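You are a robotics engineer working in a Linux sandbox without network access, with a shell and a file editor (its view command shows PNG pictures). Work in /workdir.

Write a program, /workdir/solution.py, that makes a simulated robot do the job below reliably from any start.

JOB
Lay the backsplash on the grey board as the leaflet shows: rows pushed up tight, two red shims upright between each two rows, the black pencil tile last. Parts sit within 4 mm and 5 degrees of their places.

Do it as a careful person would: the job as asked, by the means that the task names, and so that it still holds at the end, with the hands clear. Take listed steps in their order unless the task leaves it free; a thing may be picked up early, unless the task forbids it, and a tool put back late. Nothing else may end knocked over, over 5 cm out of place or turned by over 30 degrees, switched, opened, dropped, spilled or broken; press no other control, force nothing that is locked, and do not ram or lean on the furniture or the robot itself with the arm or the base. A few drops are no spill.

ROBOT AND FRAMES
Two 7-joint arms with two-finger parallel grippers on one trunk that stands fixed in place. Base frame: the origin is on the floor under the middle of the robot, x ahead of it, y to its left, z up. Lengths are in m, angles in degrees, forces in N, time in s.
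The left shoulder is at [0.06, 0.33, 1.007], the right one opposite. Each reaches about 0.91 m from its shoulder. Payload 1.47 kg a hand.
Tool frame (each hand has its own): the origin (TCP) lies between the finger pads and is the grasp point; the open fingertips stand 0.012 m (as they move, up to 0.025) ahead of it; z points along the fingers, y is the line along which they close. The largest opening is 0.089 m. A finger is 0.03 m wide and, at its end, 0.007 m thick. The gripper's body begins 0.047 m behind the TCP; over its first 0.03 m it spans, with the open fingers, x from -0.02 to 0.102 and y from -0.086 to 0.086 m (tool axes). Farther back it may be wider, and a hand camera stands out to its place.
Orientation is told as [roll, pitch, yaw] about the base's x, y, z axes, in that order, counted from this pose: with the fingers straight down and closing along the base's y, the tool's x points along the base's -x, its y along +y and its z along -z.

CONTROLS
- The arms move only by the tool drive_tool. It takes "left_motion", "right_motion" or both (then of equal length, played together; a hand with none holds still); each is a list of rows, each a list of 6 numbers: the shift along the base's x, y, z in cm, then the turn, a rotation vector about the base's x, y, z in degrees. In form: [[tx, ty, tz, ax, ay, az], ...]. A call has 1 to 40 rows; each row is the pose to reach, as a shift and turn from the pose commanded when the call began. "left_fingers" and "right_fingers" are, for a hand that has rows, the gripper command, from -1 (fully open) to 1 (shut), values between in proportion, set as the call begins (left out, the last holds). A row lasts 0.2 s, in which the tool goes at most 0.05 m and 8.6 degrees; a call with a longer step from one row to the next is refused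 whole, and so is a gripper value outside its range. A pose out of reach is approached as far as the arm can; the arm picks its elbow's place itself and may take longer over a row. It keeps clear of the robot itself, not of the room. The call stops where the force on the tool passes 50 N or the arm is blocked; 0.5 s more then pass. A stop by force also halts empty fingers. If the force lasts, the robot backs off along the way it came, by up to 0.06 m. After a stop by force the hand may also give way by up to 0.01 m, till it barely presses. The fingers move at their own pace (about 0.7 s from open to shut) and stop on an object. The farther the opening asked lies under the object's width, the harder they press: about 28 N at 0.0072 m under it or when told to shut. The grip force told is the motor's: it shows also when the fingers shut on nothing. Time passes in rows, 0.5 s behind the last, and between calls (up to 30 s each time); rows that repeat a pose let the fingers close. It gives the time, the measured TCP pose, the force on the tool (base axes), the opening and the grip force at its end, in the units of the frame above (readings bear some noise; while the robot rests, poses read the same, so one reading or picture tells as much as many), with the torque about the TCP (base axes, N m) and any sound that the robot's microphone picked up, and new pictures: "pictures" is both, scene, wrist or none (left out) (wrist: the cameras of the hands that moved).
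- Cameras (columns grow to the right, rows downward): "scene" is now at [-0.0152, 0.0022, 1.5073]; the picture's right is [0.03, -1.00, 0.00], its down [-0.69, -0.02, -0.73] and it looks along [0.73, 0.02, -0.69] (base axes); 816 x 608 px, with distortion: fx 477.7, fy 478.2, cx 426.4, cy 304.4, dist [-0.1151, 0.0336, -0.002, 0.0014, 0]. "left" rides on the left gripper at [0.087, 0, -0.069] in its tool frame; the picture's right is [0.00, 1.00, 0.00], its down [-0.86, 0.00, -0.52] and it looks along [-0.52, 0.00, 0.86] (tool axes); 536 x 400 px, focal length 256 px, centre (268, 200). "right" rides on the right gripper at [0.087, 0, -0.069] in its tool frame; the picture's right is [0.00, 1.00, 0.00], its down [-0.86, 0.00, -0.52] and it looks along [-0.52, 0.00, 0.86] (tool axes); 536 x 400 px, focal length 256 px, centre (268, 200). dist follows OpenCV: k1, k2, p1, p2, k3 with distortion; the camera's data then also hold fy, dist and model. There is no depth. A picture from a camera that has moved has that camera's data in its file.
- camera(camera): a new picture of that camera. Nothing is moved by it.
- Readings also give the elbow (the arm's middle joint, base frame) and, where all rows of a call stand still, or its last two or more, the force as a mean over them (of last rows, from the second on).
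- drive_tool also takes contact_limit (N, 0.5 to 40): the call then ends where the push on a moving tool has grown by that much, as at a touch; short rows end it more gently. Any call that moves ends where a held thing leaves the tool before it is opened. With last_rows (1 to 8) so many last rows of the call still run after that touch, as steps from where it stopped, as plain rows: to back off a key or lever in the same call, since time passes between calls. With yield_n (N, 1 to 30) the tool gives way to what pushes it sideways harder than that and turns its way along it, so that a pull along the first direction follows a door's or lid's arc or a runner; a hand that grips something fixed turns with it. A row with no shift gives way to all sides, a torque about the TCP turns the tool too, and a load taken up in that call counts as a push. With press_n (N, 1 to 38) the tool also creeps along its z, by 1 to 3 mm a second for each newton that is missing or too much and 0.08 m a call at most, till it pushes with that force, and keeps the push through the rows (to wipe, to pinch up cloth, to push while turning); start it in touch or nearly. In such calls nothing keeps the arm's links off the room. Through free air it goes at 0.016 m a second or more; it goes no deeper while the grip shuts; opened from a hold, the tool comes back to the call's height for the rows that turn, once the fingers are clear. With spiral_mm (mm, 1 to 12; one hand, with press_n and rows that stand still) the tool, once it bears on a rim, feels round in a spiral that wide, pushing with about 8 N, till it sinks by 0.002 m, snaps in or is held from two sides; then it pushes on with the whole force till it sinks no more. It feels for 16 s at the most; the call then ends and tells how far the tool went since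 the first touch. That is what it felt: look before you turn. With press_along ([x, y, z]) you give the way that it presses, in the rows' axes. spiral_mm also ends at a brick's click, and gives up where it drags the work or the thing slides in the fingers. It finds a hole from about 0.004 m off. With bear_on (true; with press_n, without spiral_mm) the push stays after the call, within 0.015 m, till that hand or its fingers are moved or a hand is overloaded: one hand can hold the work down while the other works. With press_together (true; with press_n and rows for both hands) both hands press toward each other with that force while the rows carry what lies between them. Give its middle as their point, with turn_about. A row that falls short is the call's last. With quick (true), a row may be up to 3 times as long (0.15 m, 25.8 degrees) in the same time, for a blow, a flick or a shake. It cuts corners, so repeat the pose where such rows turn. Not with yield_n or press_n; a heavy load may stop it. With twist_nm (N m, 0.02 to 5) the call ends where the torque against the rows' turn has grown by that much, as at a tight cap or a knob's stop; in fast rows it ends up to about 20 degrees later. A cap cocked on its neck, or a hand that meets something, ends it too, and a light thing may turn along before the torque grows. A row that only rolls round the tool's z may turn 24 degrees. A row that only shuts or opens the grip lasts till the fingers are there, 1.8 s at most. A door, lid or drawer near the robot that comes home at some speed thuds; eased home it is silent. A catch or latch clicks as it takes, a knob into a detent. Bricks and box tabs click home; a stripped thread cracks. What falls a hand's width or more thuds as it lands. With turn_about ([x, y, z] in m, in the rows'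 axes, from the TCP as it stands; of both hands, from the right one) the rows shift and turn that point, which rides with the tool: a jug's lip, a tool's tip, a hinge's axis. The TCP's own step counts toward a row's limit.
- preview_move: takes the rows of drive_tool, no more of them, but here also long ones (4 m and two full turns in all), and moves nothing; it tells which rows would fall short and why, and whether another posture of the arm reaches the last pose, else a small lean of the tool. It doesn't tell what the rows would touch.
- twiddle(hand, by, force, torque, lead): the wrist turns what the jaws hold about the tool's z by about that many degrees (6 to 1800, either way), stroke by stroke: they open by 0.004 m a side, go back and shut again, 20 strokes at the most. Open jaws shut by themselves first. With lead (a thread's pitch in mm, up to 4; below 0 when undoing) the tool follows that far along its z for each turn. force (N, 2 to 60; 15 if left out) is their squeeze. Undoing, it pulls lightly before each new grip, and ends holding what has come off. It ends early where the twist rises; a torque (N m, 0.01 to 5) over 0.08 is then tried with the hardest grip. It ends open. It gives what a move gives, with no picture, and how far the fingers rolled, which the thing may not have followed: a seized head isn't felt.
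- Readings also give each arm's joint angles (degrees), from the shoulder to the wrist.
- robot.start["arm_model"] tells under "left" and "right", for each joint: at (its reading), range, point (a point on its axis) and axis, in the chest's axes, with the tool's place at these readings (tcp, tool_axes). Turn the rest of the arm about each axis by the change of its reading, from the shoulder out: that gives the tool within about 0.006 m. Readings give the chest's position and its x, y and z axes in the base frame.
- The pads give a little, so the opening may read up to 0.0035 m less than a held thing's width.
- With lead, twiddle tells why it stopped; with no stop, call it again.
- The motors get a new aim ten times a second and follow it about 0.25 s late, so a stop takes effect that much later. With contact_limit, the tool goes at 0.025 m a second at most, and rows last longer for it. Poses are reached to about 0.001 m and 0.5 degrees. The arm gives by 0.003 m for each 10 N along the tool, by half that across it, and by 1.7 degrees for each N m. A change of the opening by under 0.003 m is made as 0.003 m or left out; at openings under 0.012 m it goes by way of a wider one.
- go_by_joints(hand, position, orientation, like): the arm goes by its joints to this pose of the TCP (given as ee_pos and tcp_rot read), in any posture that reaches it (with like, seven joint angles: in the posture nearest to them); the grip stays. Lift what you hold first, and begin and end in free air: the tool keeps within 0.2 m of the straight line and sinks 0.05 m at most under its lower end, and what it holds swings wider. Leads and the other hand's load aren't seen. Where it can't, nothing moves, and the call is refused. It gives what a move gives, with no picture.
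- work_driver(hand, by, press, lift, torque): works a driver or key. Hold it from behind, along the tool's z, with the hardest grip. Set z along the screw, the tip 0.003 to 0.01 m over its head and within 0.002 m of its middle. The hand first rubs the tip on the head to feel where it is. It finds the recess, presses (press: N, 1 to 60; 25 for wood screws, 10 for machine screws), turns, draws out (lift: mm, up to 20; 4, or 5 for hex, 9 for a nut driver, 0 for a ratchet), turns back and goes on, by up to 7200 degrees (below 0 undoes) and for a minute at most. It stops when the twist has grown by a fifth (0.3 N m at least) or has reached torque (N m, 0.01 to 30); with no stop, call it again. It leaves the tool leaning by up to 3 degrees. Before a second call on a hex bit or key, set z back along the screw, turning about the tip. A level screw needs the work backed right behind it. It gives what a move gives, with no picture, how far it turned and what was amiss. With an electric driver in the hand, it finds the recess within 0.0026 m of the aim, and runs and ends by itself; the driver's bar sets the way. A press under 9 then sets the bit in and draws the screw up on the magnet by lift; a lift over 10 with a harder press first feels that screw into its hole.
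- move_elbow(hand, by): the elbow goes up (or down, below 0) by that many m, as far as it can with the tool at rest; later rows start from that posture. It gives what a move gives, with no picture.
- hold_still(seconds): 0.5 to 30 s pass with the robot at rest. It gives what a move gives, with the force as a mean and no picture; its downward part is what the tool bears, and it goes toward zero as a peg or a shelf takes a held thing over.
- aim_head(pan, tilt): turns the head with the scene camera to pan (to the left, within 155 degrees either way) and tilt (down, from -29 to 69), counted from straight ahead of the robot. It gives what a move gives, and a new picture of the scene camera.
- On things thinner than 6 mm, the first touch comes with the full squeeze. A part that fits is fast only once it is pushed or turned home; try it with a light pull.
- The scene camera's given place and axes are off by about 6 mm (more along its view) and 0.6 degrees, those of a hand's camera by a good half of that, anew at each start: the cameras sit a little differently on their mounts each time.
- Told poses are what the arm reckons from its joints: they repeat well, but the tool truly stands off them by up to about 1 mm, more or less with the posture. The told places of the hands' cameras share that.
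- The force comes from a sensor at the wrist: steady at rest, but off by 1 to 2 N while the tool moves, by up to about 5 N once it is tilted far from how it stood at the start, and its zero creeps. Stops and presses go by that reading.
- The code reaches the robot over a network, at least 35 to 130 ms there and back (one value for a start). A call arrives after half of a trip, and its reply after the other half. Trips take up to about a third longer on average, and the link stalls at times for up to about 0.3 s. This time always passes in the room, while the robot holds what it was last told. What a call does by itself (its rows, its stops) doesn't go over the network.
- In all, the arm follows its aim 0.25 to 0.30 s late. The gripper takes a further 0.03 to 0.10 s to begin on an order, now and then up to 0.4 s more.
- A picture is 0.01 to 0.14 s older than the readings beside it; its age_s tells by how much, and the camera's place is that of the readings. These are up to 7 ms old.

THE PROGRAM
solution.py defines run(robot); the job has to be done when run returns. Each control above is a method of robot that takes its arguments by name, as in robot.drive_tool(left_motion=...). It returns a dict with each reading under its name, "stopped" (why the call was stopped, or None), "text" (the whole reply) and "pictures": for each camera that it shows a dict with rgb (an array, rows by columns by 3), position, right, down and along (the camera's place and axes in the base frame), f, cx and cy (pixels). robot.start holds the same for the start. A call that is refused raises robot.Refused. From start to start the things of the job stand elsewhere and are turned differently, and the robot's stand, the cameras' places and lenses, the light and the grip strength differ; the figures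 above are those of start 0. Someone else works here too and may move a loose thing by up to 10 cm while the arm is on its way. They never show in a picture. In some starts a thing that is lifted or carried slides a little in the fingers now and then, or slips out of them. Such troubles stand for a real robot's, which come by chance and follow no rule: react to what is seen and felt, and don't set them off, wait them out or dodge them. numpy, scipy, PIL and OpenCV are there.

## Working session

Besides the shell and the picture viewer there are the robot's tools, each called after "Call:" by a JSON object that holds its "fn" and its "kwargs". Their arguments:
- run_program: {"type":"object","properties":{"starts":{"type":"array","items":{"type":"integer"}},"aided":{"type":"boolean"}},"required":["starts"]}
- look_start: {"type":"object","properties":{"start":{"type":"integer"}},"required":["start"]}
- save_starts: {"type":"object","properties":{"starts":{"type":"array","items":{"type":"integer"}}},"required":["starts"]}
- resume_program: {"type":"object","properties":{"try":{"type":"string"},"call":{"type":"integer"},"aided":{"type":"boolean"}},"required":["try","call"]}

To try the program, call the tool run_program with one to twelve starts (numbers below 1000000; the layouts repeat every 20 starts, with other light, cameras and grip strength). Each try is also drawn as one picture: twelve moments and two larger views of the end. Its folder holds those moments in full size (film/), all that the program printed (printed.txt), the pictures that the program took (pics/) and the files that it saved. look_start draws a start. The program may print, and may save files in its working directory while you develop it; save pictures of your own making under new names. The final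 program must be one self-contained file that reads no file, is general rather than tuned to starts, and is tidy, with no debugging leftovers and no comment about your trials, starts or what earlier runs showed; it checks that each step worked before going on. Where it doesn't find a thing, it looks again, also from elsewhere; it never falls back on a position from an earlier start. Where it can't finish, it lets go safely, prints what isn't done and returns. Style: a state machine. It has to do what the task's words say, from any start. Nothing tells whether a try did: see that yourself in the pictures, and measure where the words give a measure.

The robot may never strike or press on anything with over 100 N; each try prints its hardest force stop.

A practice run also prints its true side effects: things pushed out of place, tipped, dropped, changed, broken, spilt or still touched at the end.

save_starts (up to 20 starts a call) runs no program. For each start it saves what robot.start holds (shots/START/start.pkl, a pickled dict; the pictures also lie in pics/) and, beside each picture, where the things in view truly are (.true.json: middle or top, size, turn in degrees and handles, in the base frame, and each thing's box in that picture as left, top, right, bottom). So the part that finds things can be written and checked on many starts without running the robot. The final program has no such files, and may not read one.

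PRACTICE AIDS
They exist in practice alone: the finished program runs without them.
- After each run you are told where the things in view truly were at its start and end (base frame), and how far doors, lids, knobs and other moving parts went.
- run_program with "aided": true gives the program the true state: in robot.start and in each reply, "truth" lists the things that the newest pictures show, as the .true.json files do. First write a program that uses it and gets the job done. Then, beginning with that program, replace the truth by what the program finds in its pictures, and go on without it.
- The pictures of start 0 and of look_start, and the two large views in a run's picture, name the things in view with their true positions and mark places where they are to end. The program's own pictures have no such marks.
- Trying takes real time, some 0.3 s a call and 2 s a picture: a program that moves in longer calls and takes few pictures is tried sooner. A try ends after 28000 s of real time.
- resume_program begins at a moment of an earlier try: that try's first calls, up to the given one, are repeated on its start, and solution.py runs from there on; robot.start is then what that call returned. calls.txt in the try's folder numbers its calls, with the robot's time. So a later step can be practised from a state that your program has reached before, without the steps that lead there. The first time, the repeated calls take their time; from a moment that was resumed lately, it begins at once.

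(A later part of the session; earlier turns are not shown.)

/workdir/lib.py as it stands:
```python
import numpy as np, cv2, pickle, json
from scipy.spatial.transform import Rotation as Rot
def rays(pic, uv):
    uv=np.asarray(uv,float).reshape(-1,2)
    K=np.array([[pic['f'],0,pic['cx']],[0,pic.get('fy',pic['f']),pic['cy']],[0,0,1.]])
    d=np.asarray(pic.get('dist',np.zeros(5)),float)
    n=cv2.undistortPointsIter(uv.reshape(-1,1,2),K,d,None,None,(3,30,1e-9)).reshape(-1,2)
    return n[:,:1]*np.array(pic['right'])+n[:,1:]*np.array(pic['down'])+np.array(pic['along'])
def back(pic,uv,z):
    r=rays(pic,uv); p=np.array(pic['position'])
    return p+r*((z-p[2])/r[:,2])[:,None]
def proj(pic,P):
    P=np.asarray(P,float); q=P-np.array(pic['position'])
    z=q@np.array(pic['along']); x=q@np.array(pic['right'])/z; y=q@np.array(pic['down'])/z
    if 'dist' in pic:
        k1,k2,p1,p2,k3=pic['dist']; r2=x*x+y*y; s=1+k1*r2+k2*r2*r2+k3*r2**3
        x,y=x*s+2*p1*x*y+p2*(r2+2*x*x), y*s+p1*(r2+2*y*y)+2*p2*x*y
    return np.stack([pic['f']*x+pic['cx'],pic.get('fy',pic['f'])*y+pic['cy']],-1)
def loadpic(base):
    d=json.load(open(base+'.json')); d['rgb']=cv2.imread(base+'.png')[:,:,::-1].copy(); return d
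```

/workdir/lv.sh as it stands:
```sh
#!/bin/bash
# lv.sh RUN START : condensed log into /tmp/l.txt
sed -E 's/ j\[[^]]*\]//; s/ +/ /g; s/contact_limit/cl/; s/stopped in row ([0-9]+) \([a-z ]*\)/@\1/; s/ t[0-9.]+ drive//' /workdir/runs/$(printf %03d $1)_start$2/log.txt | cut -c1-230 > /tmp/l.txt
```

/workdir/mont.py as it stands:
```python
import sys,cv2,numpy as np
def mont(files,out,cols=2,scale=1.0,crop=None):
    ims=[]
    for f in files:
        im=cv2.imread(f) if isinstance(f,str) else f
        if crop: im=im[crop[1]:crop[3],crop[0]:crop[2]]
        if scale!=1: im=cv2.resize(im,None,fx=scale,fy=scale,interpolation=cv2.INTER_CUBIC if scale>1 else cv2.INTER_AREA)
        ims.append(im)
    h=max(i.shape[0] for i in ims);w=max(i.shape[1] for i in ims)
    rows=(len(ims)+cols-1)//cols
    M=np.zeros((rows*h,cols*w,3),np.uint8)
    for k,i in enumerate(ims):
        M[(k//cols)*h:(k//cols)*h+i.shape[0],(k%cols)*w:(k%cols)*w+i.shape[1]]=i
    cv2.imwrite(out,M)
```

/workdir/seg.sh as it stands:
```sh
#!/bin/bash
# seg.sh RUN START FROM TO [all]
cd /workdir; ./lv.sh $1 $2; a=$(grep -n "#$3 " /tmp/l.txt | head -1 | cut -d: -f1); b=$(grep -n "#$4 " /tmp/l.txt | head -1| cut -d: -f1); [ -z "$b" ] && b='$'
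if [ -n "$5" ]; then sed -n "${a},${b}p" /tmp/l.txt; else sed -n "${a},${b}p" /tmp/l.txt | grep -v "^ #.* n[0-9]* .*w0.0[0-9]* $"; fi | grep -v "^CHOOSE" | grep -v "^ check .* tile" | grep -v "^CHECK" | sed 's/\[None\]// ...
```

```bash
cd /workdir && ./seg.sh 37 62 350 760 | grep -v "^ #" | grep -v "TRUE [wgb]" | cut -c1-190 | head -120
```

```text
 TRUE tile shim [295. 320.1 5.9] 101.0 tilt 90
 RACK edge 241 m0.99 ; edge 322 m0.94 | TRUE [295. 320. 6.] t90
 cpu 1.8
APPROACH 
 seen shim  [295.2 242. 6. ] rpy [0. 0. 0.] m1.00 ('left', array([-0., 10., 0.]), 0.018)
GRIP 
PARK 
APPROACH 
 TRUE tile shim [295. 320.1 5.9] 101.0 tilt 90
 seen shim  [294.7 320.7 6. ] rpy [0. 0. 0.] m1.00 ('left', array([-0., 0., 0.]), 0.018)
GRIP 
PARK 
SEEK 
 examined [139. 278. -0.] -> None | TRUE 
 TRUE tile shim [117. 220.1 -9.1] -180.0 tilt 90
 TRUE tile shim [ 52.1 110. 19.9] -90.0 tilt 0
 examined [111. 219. -0.] -> None | TRUE tile shim [117. 220.1 -9.1] y-180 t90.0
 examined [148. 285. -0.] -> None | TRUE 
 examined [148. 274. -0.] -> None | TRUE 
 cpu 4.1
SURVEY 
 loose blue tile  [ 59.3 -417.9 -6. ] rpy [ 0. 0. -31.9] m1.00
 loose pencil tile  [ 99.5 -229.7 -3. ] rpy [ 0. 0. -8.4] m1.00
 loose white tile  [212.5 188.3 -6. ] rpy [0. 0. 0.3] m1.00
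 loose white half tile  [235.4 374.7 -6. ] rpy [ 0. 0. -8.1] m1.00
 loose shim  [ 294.2 -356.3 13. ] rpy [ 0. 0. 90.] m1.00
SEEK 
 examined [140. 278. -0.] -> None | TRUE 
 TRUE tile shim [117. 220.1 -9.1] -180.0 tilt 90
 TRUE tile shim [ 52.1 110. 19.9] -90.0 tilt 0
 examined [112. 219. -0.] -> None | TRUE tile shim [117. 220.1 -9.1] y-180 t90.0
 examined [148. 285. -0.] -> None | TRUE 
 examined [148. 275. -0.] -> None | TRUE 
 cpu 4.5
SURVEY 
 loose blue tile  [ 59.9 -417.8 -6. ] rpy [ 0. 0. -31.9] m1.00
 loose pencil tile  [ 100.1 -229.2 -3. ] rpy [ 0. 0. -8.4] m1.00
 loose white tile  [212.3 188.1 -6. ] rpy [0. 0. 0.5] m1.00
 loose white half tile  [235.1 373.9 -6. ] rpy [ 0. 0. -8.] m1.00
 loose shim  [ 294.2 -355.8 13. ] rpy [ 0. 0. 90.] m1.00
 cpu 1.6
SEEK 
 TRUE tile shim [117. 220.1 -9.1] -180.0 tilt 90
 TRUE tile shim [ 52.1 110. 19.9] -90.0 tilt 0
 examined [112. 219. -0.] -> None | TRUE tile shim [117. 220.1 -9.1] y-180 t90.0
 examined [140. 278. -0.] -> None | TRUE 
 examined [148. 286. -0.] -> None | TRUE 
 examined [148. 275. -0.] -> None | TRUE 
 cpu 5.3
SURVEY 
 loose blue tile  [ 59.4 -417.7 -6. ] rpy [ 0. 0. -31.8] m1.00
 loose pencil tile  [ 99.2 -229.2 -3. ] rpy [ 0. 0. -8.3] m1.00
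 loose white tile  [212.1 188.5 -6. ] rpy [0. 0. 0.5] m1.00
 loose white half tile  [234.5 374.5 -6. ] rpy [ 0. 0. -8.1] m1.00
 loose shim  [ 294.2 -356. 13. ] rpy [ 0. 0. 90.] m1.00
 cpu 1.6
 check shim  [ 52.3 109.8 20. ] rpy [ 0.9 -0. 90.9] m1.00 err [ 0.2 -0.2 0.9]
 check shim  [ 52. -110.4 20. ] rpy [ 0.2 0. 89.4] m1.00 err [-0.1 -0.4 -0.6]
 check shim  [ 106.5 -109.5 20. ] rpy [ 1. 0. 89.1] m1.00 err [ 0.2 0.5 -0.9]
APPROACH [shim of row 3 at +110 mm]
 seen shim  [ 295.3 -356.3 13. ] rpy [ 0. 0. 90.] m1.00 ('right', array([90., 0., 0.]), 0.018)
GRIP [shim of row 3 at +110 mm]
CARRY [shim of row 3 at +110 mm]
 SETBACK a part slipped from the right hand
RECOVER [shim of row 3 at +110 mm]
READ_RACK [shim of row 3 at +110 mm]
 RACK edge -368 m1.00 | TRUE 
 cpu 2.0
APPROACH 
 seen shim  [ 295.3 -366.8 6. ] rpy [0. 0. 0.] m0.91 ('right', array([-0., 0., 0.]), 0.018)
GRIP 
PARK 
 SETBACK a part slipped from the right hand
RECOVER 
READ_RACK 
 RACK edge -367 m1.00 | TRUE 
 cpu 2.2
APPROACH 
 seen shim  [ 295.3 -366.4 6. ] rpy [0. 0. 0.] m0.94 ('right', array([-0., 0., 0.]), 0.018)
GRIP 
PARK 
SEEK 
 TRUE tile shim [117. 220.1 -9.1] -180.0 tilt 90
 TRUE tile shim [ 52.1 110. 19.9] -90.0 tilt 0
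 examined [111. 218. -0.] -> None | TRUE tile shim [117. 220.1 -9.1] y-180 t90.0
 examined [139. 278. -0.] -> None | TRUE 
 examined [148. 285. -0.] -> None | TRUE 
 examined [ 134. -309. -0.] -> ('shim  [ 131.3 -309.3 -8.9] rpy [ 0. 0. -90.] m0.92', (0.04, 0.026, 0.0042)) | TRUE 
 cpu 4.8
APPROACH 
 seen shim  [ 132. -309.3 -8.9] rpy [ 0. 0. -89.9] m0.92 ('right', array([90.1, 0. , 0. ]), 0.018)
GRIP 
PARK 
STAND_UP 
SEEK 
 TRUE tile shim [117. 220.1 -9.1] -180.0 tilt 90
 TRUE tile shim [ 52.1 110. 19.9] -90.0 tilt 0
 examined [111. 218. -0.] -> None | TRUE tile shim [117. 220.1 -9.1] y-180 t90.0
 examined [139. 278. -0.] -> None | TRUE 
 examined [148. 285. -0.] -> None | TRUE 
 examined [ 300. -216. 0.] -> ('shim  [ 294.4 -227.7 13. ] rpy [ 0.7 0. 89.8] m0.97', (0.026, 0.0042, 0.04)) | TRUE 
 cpu 3.7
SEEK 
 TRUE tile shim [117. 220.1 -9.1] -180.0 tilt 90
 TRUE tile shim [ 52.1 110. 19.9] -90.0 tilt 0
 examined [111. 218. -0.] -> None | TRUE tile shim [117. 220.1 -9.1] y-180 t90.0
 examined [139. 278. -0.] -> None | TRUE 
 examined [148. 286. -0.] -> None | TRUE 
 examined [148. 274. -0.] -> None | TRUE 
 cpu 5.0
SURVEY 
 loose blue tile  [ 59.5 -417.8 -6. ] rpy [ 0. 0. -31.9] m1.00
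 loose pencil tile  [ 99.2 -229.2 -3. ] rpy [ 0. 0. -8.] m1.00
 loose white tile  [212. 188.1 -6. ] rpy [0. 0. 0.8] m1.00
 loose white half tile  [234.9 374.3 -6. ] rpy [ 0. 0. -8.5] m1.00
 loose shim  [ 295.9 -228.7 13. ] rpy [ 0. 0. 90.] m1.00
 cpu 1.5
SEEK 
 examined [140. 277. -0.] -> None | TRUE 
 TRUE tile shim [117. 220.1 -9.1] -180.0 tilt 90
```

```bash
cd /workdir && ./seg.sh 37 62 352 395 all | cut -c1-170 | sed -n 1,75p; cat rp.py
```

```text
 #352 l n8 [198.9 204.4 99.9] rot[ 0. 28. 179.8] F[-0.8 0.2 0.8] w0.0885 PIC 
 TRUE white tile [213.1 188.1 -6.1] 0.0 tilt 0
 RACK edge 241 m0.99 ; edge 322 m0.94 | TRUE [295. 320. 6.] t90
 cpu 1.8
APPROACH 
 #353 l n5 [294.6 241.7 87.6] rot[ 0.1 10. -179.9] F[-0.7 0.3 0.8] w0.0694 PIC 
 seen shim  [295.2 242. 6. ] rpy [0. 0. 0.] m1.00 ('left', array([-0., 10., 0.]), 0.018)
GRIP 
 #354 l n5 [295.2 242. 49.5] rot[ 0.1 10. -179.8] F[-0.6 0.2 0.5] w0.0503 
 #355 l n6 [295.2 242.3 37.9] rot[ 0.1 10. -179.9] F[-0.9 0. 1. ] w0.0507 cl=4.0 
 #356 l n4 [295.2 242.3 38.2] rot[ 0.1 10. -179.8] F[-1.1 0.1 1.2] w0.0402 
PARK 
 #357 l n9 [133.8 280.9 92.7] rot[ -0.2 40. 180. ] F[-0.8 0.7 0.9] w0.0402 
 #358 l n3 [134.3 279.4 55. ] rot[ -0.1 40. 180. ] F[-1.1 0.1 1.1] w0.0402 
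 #359 l n27 [134.1 279.4 28.9] rot[ -0.1 40. 180. ] F[-1.2 0.5 1.3] w0.0402 cl=3.0 @20: TOUCH
 #360 l n4 [134.2 279.4 28.9] rot[ -0.1 40. 180. ] F[-1. 0.4 1. ] w0.0449 
 #361 l n3 [134.1 280.3 69. ] rot[ -0.1 40. -180. ] F[-1.3 0.4 0.8] w0.0449 
APPROACH 
 #362 l n3 [133.8 280. 81.3] rot[ -0.1 40. 180. ] F[-0.7 0.4 0.5] w0.0449 
 #363 l n9 [294.8 321.9 85.6] rot[ -0.1 -0.1 180. ] F[-0.9 0.1 1. ] w0.0698 PIC 
 TRUE tile shim [295. 320.1 5.9] 101.0 tilt 90
 seen shim  [294.7 320.7 6. ] rpy [0. 0. 0.] m1.00 ('left', array([-0., 0., 0.]), 0.018)
GRIP 
 #364 l n5 [294.8 320. 47.2] rot[ -0.1 -0.1 180. ] F[-0.7 0.1 1.1] w0.0507 
 #365 l n6 [295. 320.4 35.5] rot[ -0.1 -0.1 180. ] F[-0.7 0. 0.8] w0.0507 cl=4.0 
 #366 l n4 [295. 320.4 35.6] rot[ -0.1 -0.1 180. ] F[-0.7 0. 0.9] w0.0402 
PARK 
 #367 l n11 [105.2 220.1 91.1] rot[ 0.1 29.7 179.9] F[-0.8 0.1 1. ] w0.0402 
 #368 l n3 [105.5 220. 53. ] rot[ 0. 29.7 179.9] F[-1.1 0.3 0.9] w0.0402 
 #369 l n27 [105.5 220.1 26.7] rot[ 0. 30.2 -180. ] F[-0.7 0.2 1.5] w0.0402 cl=3.0 @20: TOUCH
 #370 l n4 [105. 220. 26.3] rot[ 0. 30. -180.] F[-0.7 0.2 0.8] w0.0449 
 #371 l n3 [105. 220.5 66.8] rot[ 0. 29.9 -179.9] F[-0.8 0. 0.9] w0.0449 
SEEK 
 #372 l n14 [-20.5 410. 268.3] rot[ 0.2 0.1 179.9] F[-0.7 0.1 0.6] w0.0449 
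 #373 t922.8 go_by l n0 [-19.5 410.2 269. ] rot[ -0.2 0. -179.9] F[-0.7 0. 0.8] w0.0449 
 #374 camera
 #375 l n12 [166.1 277.3 99.7] rot[ -0.2 0.1 -179.9] F[-0.8 -0.1 0.9] w0.0889 PIC 
 #376 l n6 [ 85.5 362.5 100. ] rot[ -0.1 0.2 -179.8] F[-0.9 0.1 0.8] w0.0889 PIC 
 #377 l n8 [ 86. 191.9 100.1] rot[ -0.1 0.2 -179.9] F[-0.5 0.2 0.8] w0.0889 PIC 
 examined [139. 278. -0.] -> None | TRUE 
 #378 l n4 [138.4 219. 100. ] rot[ -0.1 0.2 -179.8] F[-0.7 0.1 1.1] w0.0889 PIC 
 TRUE tile shim [117. 220.1 -9.1] -180.0 tilt 90
 #379 l n6 [ 58. 303.7 100.3] rot[ -0.1 0.2 -179.8] F[-0.4 -0.1 0.8] w0.0889 PIC 
 #380 l n8 [ 58.5 133.7 99.5] rot[ -0.1 0.2 -179.9] F[-0.7 0.3 1. ] w0.0889 PIC 
 TRUE green half tile [ 79.1 110. 4.9] -90.0 tilt 0
 TRUE tile shim [ 52.1 110. 19.9] -90.0 tilt 0
 examined [111. 219. -0.] -> None | TRUE tile shim [117. 220.1 -9.1] y-180 t90.0
 #381 l n12 [180.3 380.4 179.9] rot[ -0.1 27.8 179.9] F[-0.8 0.2 0.7] w0.0889 PIC 
 #382 l n6 [133.1 285.6 99.9] rot[ -0.1 27.8 179.9] F[-0.9 0.3 1. ] w0.0889 PIC 
 #383 l n6 [ 53.2 370.3 99.9] rot[ -0.1 27.8 179.9] F[-1. 0.3 1.1] w0.0889 PIC 
 #384 l n8 [ 53.3 200.3 99.7] rot[ 0. 27.8 179.9] F[-0.9 0.4 0.9] w0.0889 PIC 
 examined [148. 285. -0.] -> None | TRUE 
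 #385 l n11 [-19.5 410.1 268.9] rot[ 0.2 0.1 179.8] F[-0.5 -0.2 0.6] w0.0889 
 #386 r n10 [ 179.1 -379.6 179.8] rot[ -0.2 28. 179.9] F[0.1 0.7 0.9] w0.0885 PIC 
 #387 r n10 [ -20.4 -430.4 268.8] rot[ -0.2 0.1 -180. ] F[0.6 0.5 1. ] w0.0885 
 #388 l n17 [180. 49.9 180.9] rot[ 0.2 27.9 -179.8] F[-0.7 0.5 0.9] w0.0889 PIC 
 #389 l n10 [175.6 275. 99.3] rot[ 0.1 0.1 -179.9] F[-0.8 0.2 0.9] w0.0889 PIC 
 #390 l n6 [ 95. 358.9 100. ] rot[ 0. 0.2 -179.9] F[-0.5 0.2 1.1] w0.0889 PIC 
 #391 l n8 [ 95.5 189.3 100.2] rot[ 0. 0.1 -180. ] F[-0.7 0.4 1. ] w0.0889 PIC 
 examined [148. 274. -0.] -> None | TRUE 
 #392 aim_head
 cpu 4.1
SURVEY 
 #393 l n12 [-20.4 409.9 269.1] rot[ 0. 0.1 -179.9] F[-0.6 0.2 0.8] w0.0889 
 #394 t972.9 go_by l n0 [-20.2 409.8 268.6] rot[ 0. 0.1 -179.9] F[-0.8 0.1 0.8] w0.0889 
 #395 camera
"""replay helpers: R=Run('runs/008_start2'); R.view(n); R.fits"""
import glob,pickle,json,sys,time
exec(''.join(open(f).read() for f in sorted(glob.glob('/workdir/src/[a-y]_*.py'))))
from lib import loadpic
from mont import mont
np.set_printoptions(precision=4,suppress=True,linewidth=190)
KINDS={k.name:k for k in TILES+(SHIM,)}
class Run:
    def __init__(s,d):
        if not d.startswith('runs'): a,_,b=d.partition('.'); d=glob.glob(f'/workdir/runs/{int(a):03d}_'+('start'+b if b else '*'))[0]
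        s.d=d; s.rec=pickle.load(open(d+'/rec.pkl','rb')); s.fits=s.rec['fits']; s.board=Frame(*s.rec['board'])
        files=[f[:-5] for f in sorted(glob.glob(d+'/pics/*.json'),key=lambda f:int(f.split('/')[-1].split('_')[0])) if 'true' not in f and '/000_' not in f]
        pos=[np.array(json.load(open(f+'.json'))['position']) for f in files]; s.file={}; k=0
        for n,v in s.rec['views'].items():
            j=k
            while j<len(files) and np.linalg.norm(pos[j]-v['pos'])>2e-4: j+=1
            if j<len(files): s.file[n]=files[j]; k=j+1
    def view(s,n):
        v=s.rec['views'][n]; return View(loadpic(s.file[n]),v['mount'],v['grey'],v['hidden'])
    def img(s,n):
        im=cv2.imread(s.file[n]+'.png'); cv2.putText(im,str(n),(5,20),0,0.7,(0,255,255),2); return im
    def part(s,f): return Part(f['origin'],f['axes'],KINDS[f['kind']])
    def pp(s,p): return '%s %s %s m%.2f'%(p.kind.name,(s.board.inward(p.origin)*1000).round(1),Rotation.from_matrix(s.board.axes.T@p.axes).as_euler('xyz',degrees=True).round(1),p.match)
def draw(v,parts,s=2,above=-9,mask=False):
    im=v.picture['rgb'][...,::-1].copy()
    if mask: im[v.clear<1]=im[v.clear<1]//2+np.array([60,0,60],np.uint8)
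    im=cv2.resize(im,None,fx=s,fy=s,interpolation=cv2.INTER_CUBIC)
    for p in parts:
        for q in v.project(p.outward(outline(v,p,above)[0])): cv2.circle(im,tuple((q*s+(s-1)/2).round().astype(int).tolist()),1,(0,255,255),-1)
    return im
if __name__=='__main__':
    R=Run(sys.argv[1]); ns=[int(a) for a in sys.argv[2:]]
    mont([R.img(n) for n in ns],'/workdir/v/a.png',min(3,len(ns)))
```

```bash
cd /workdir && python3 rp.py 37.62 375 376 377 378 379 380
```

```text
(no output)
```

View /workdir/v/a.png

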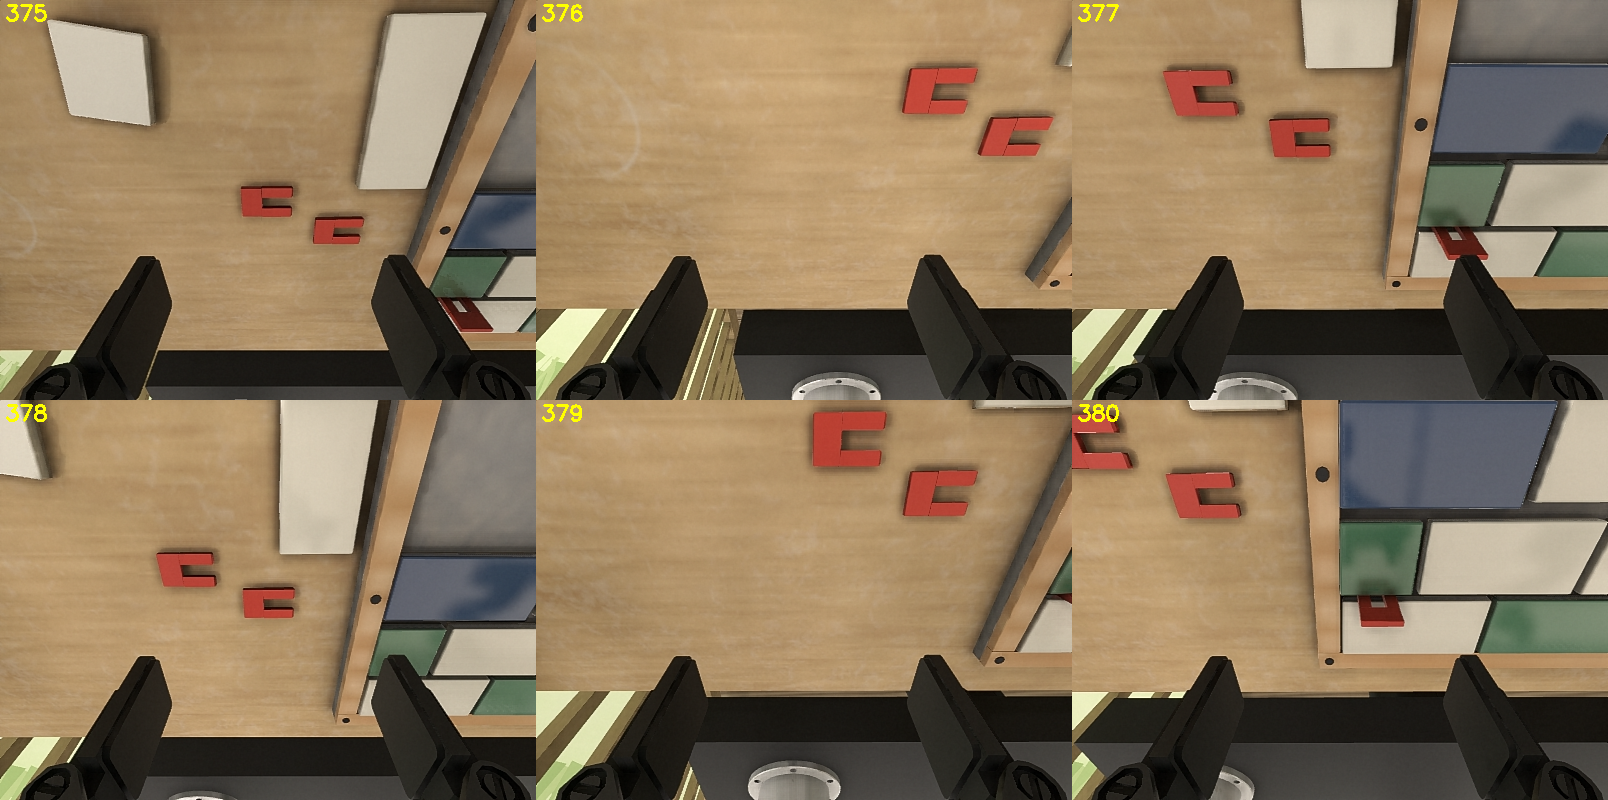

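```bash
cd /workdir && python3 rp.py 37.61 261 262 263 264 265 281
```

```text
(no output)
```

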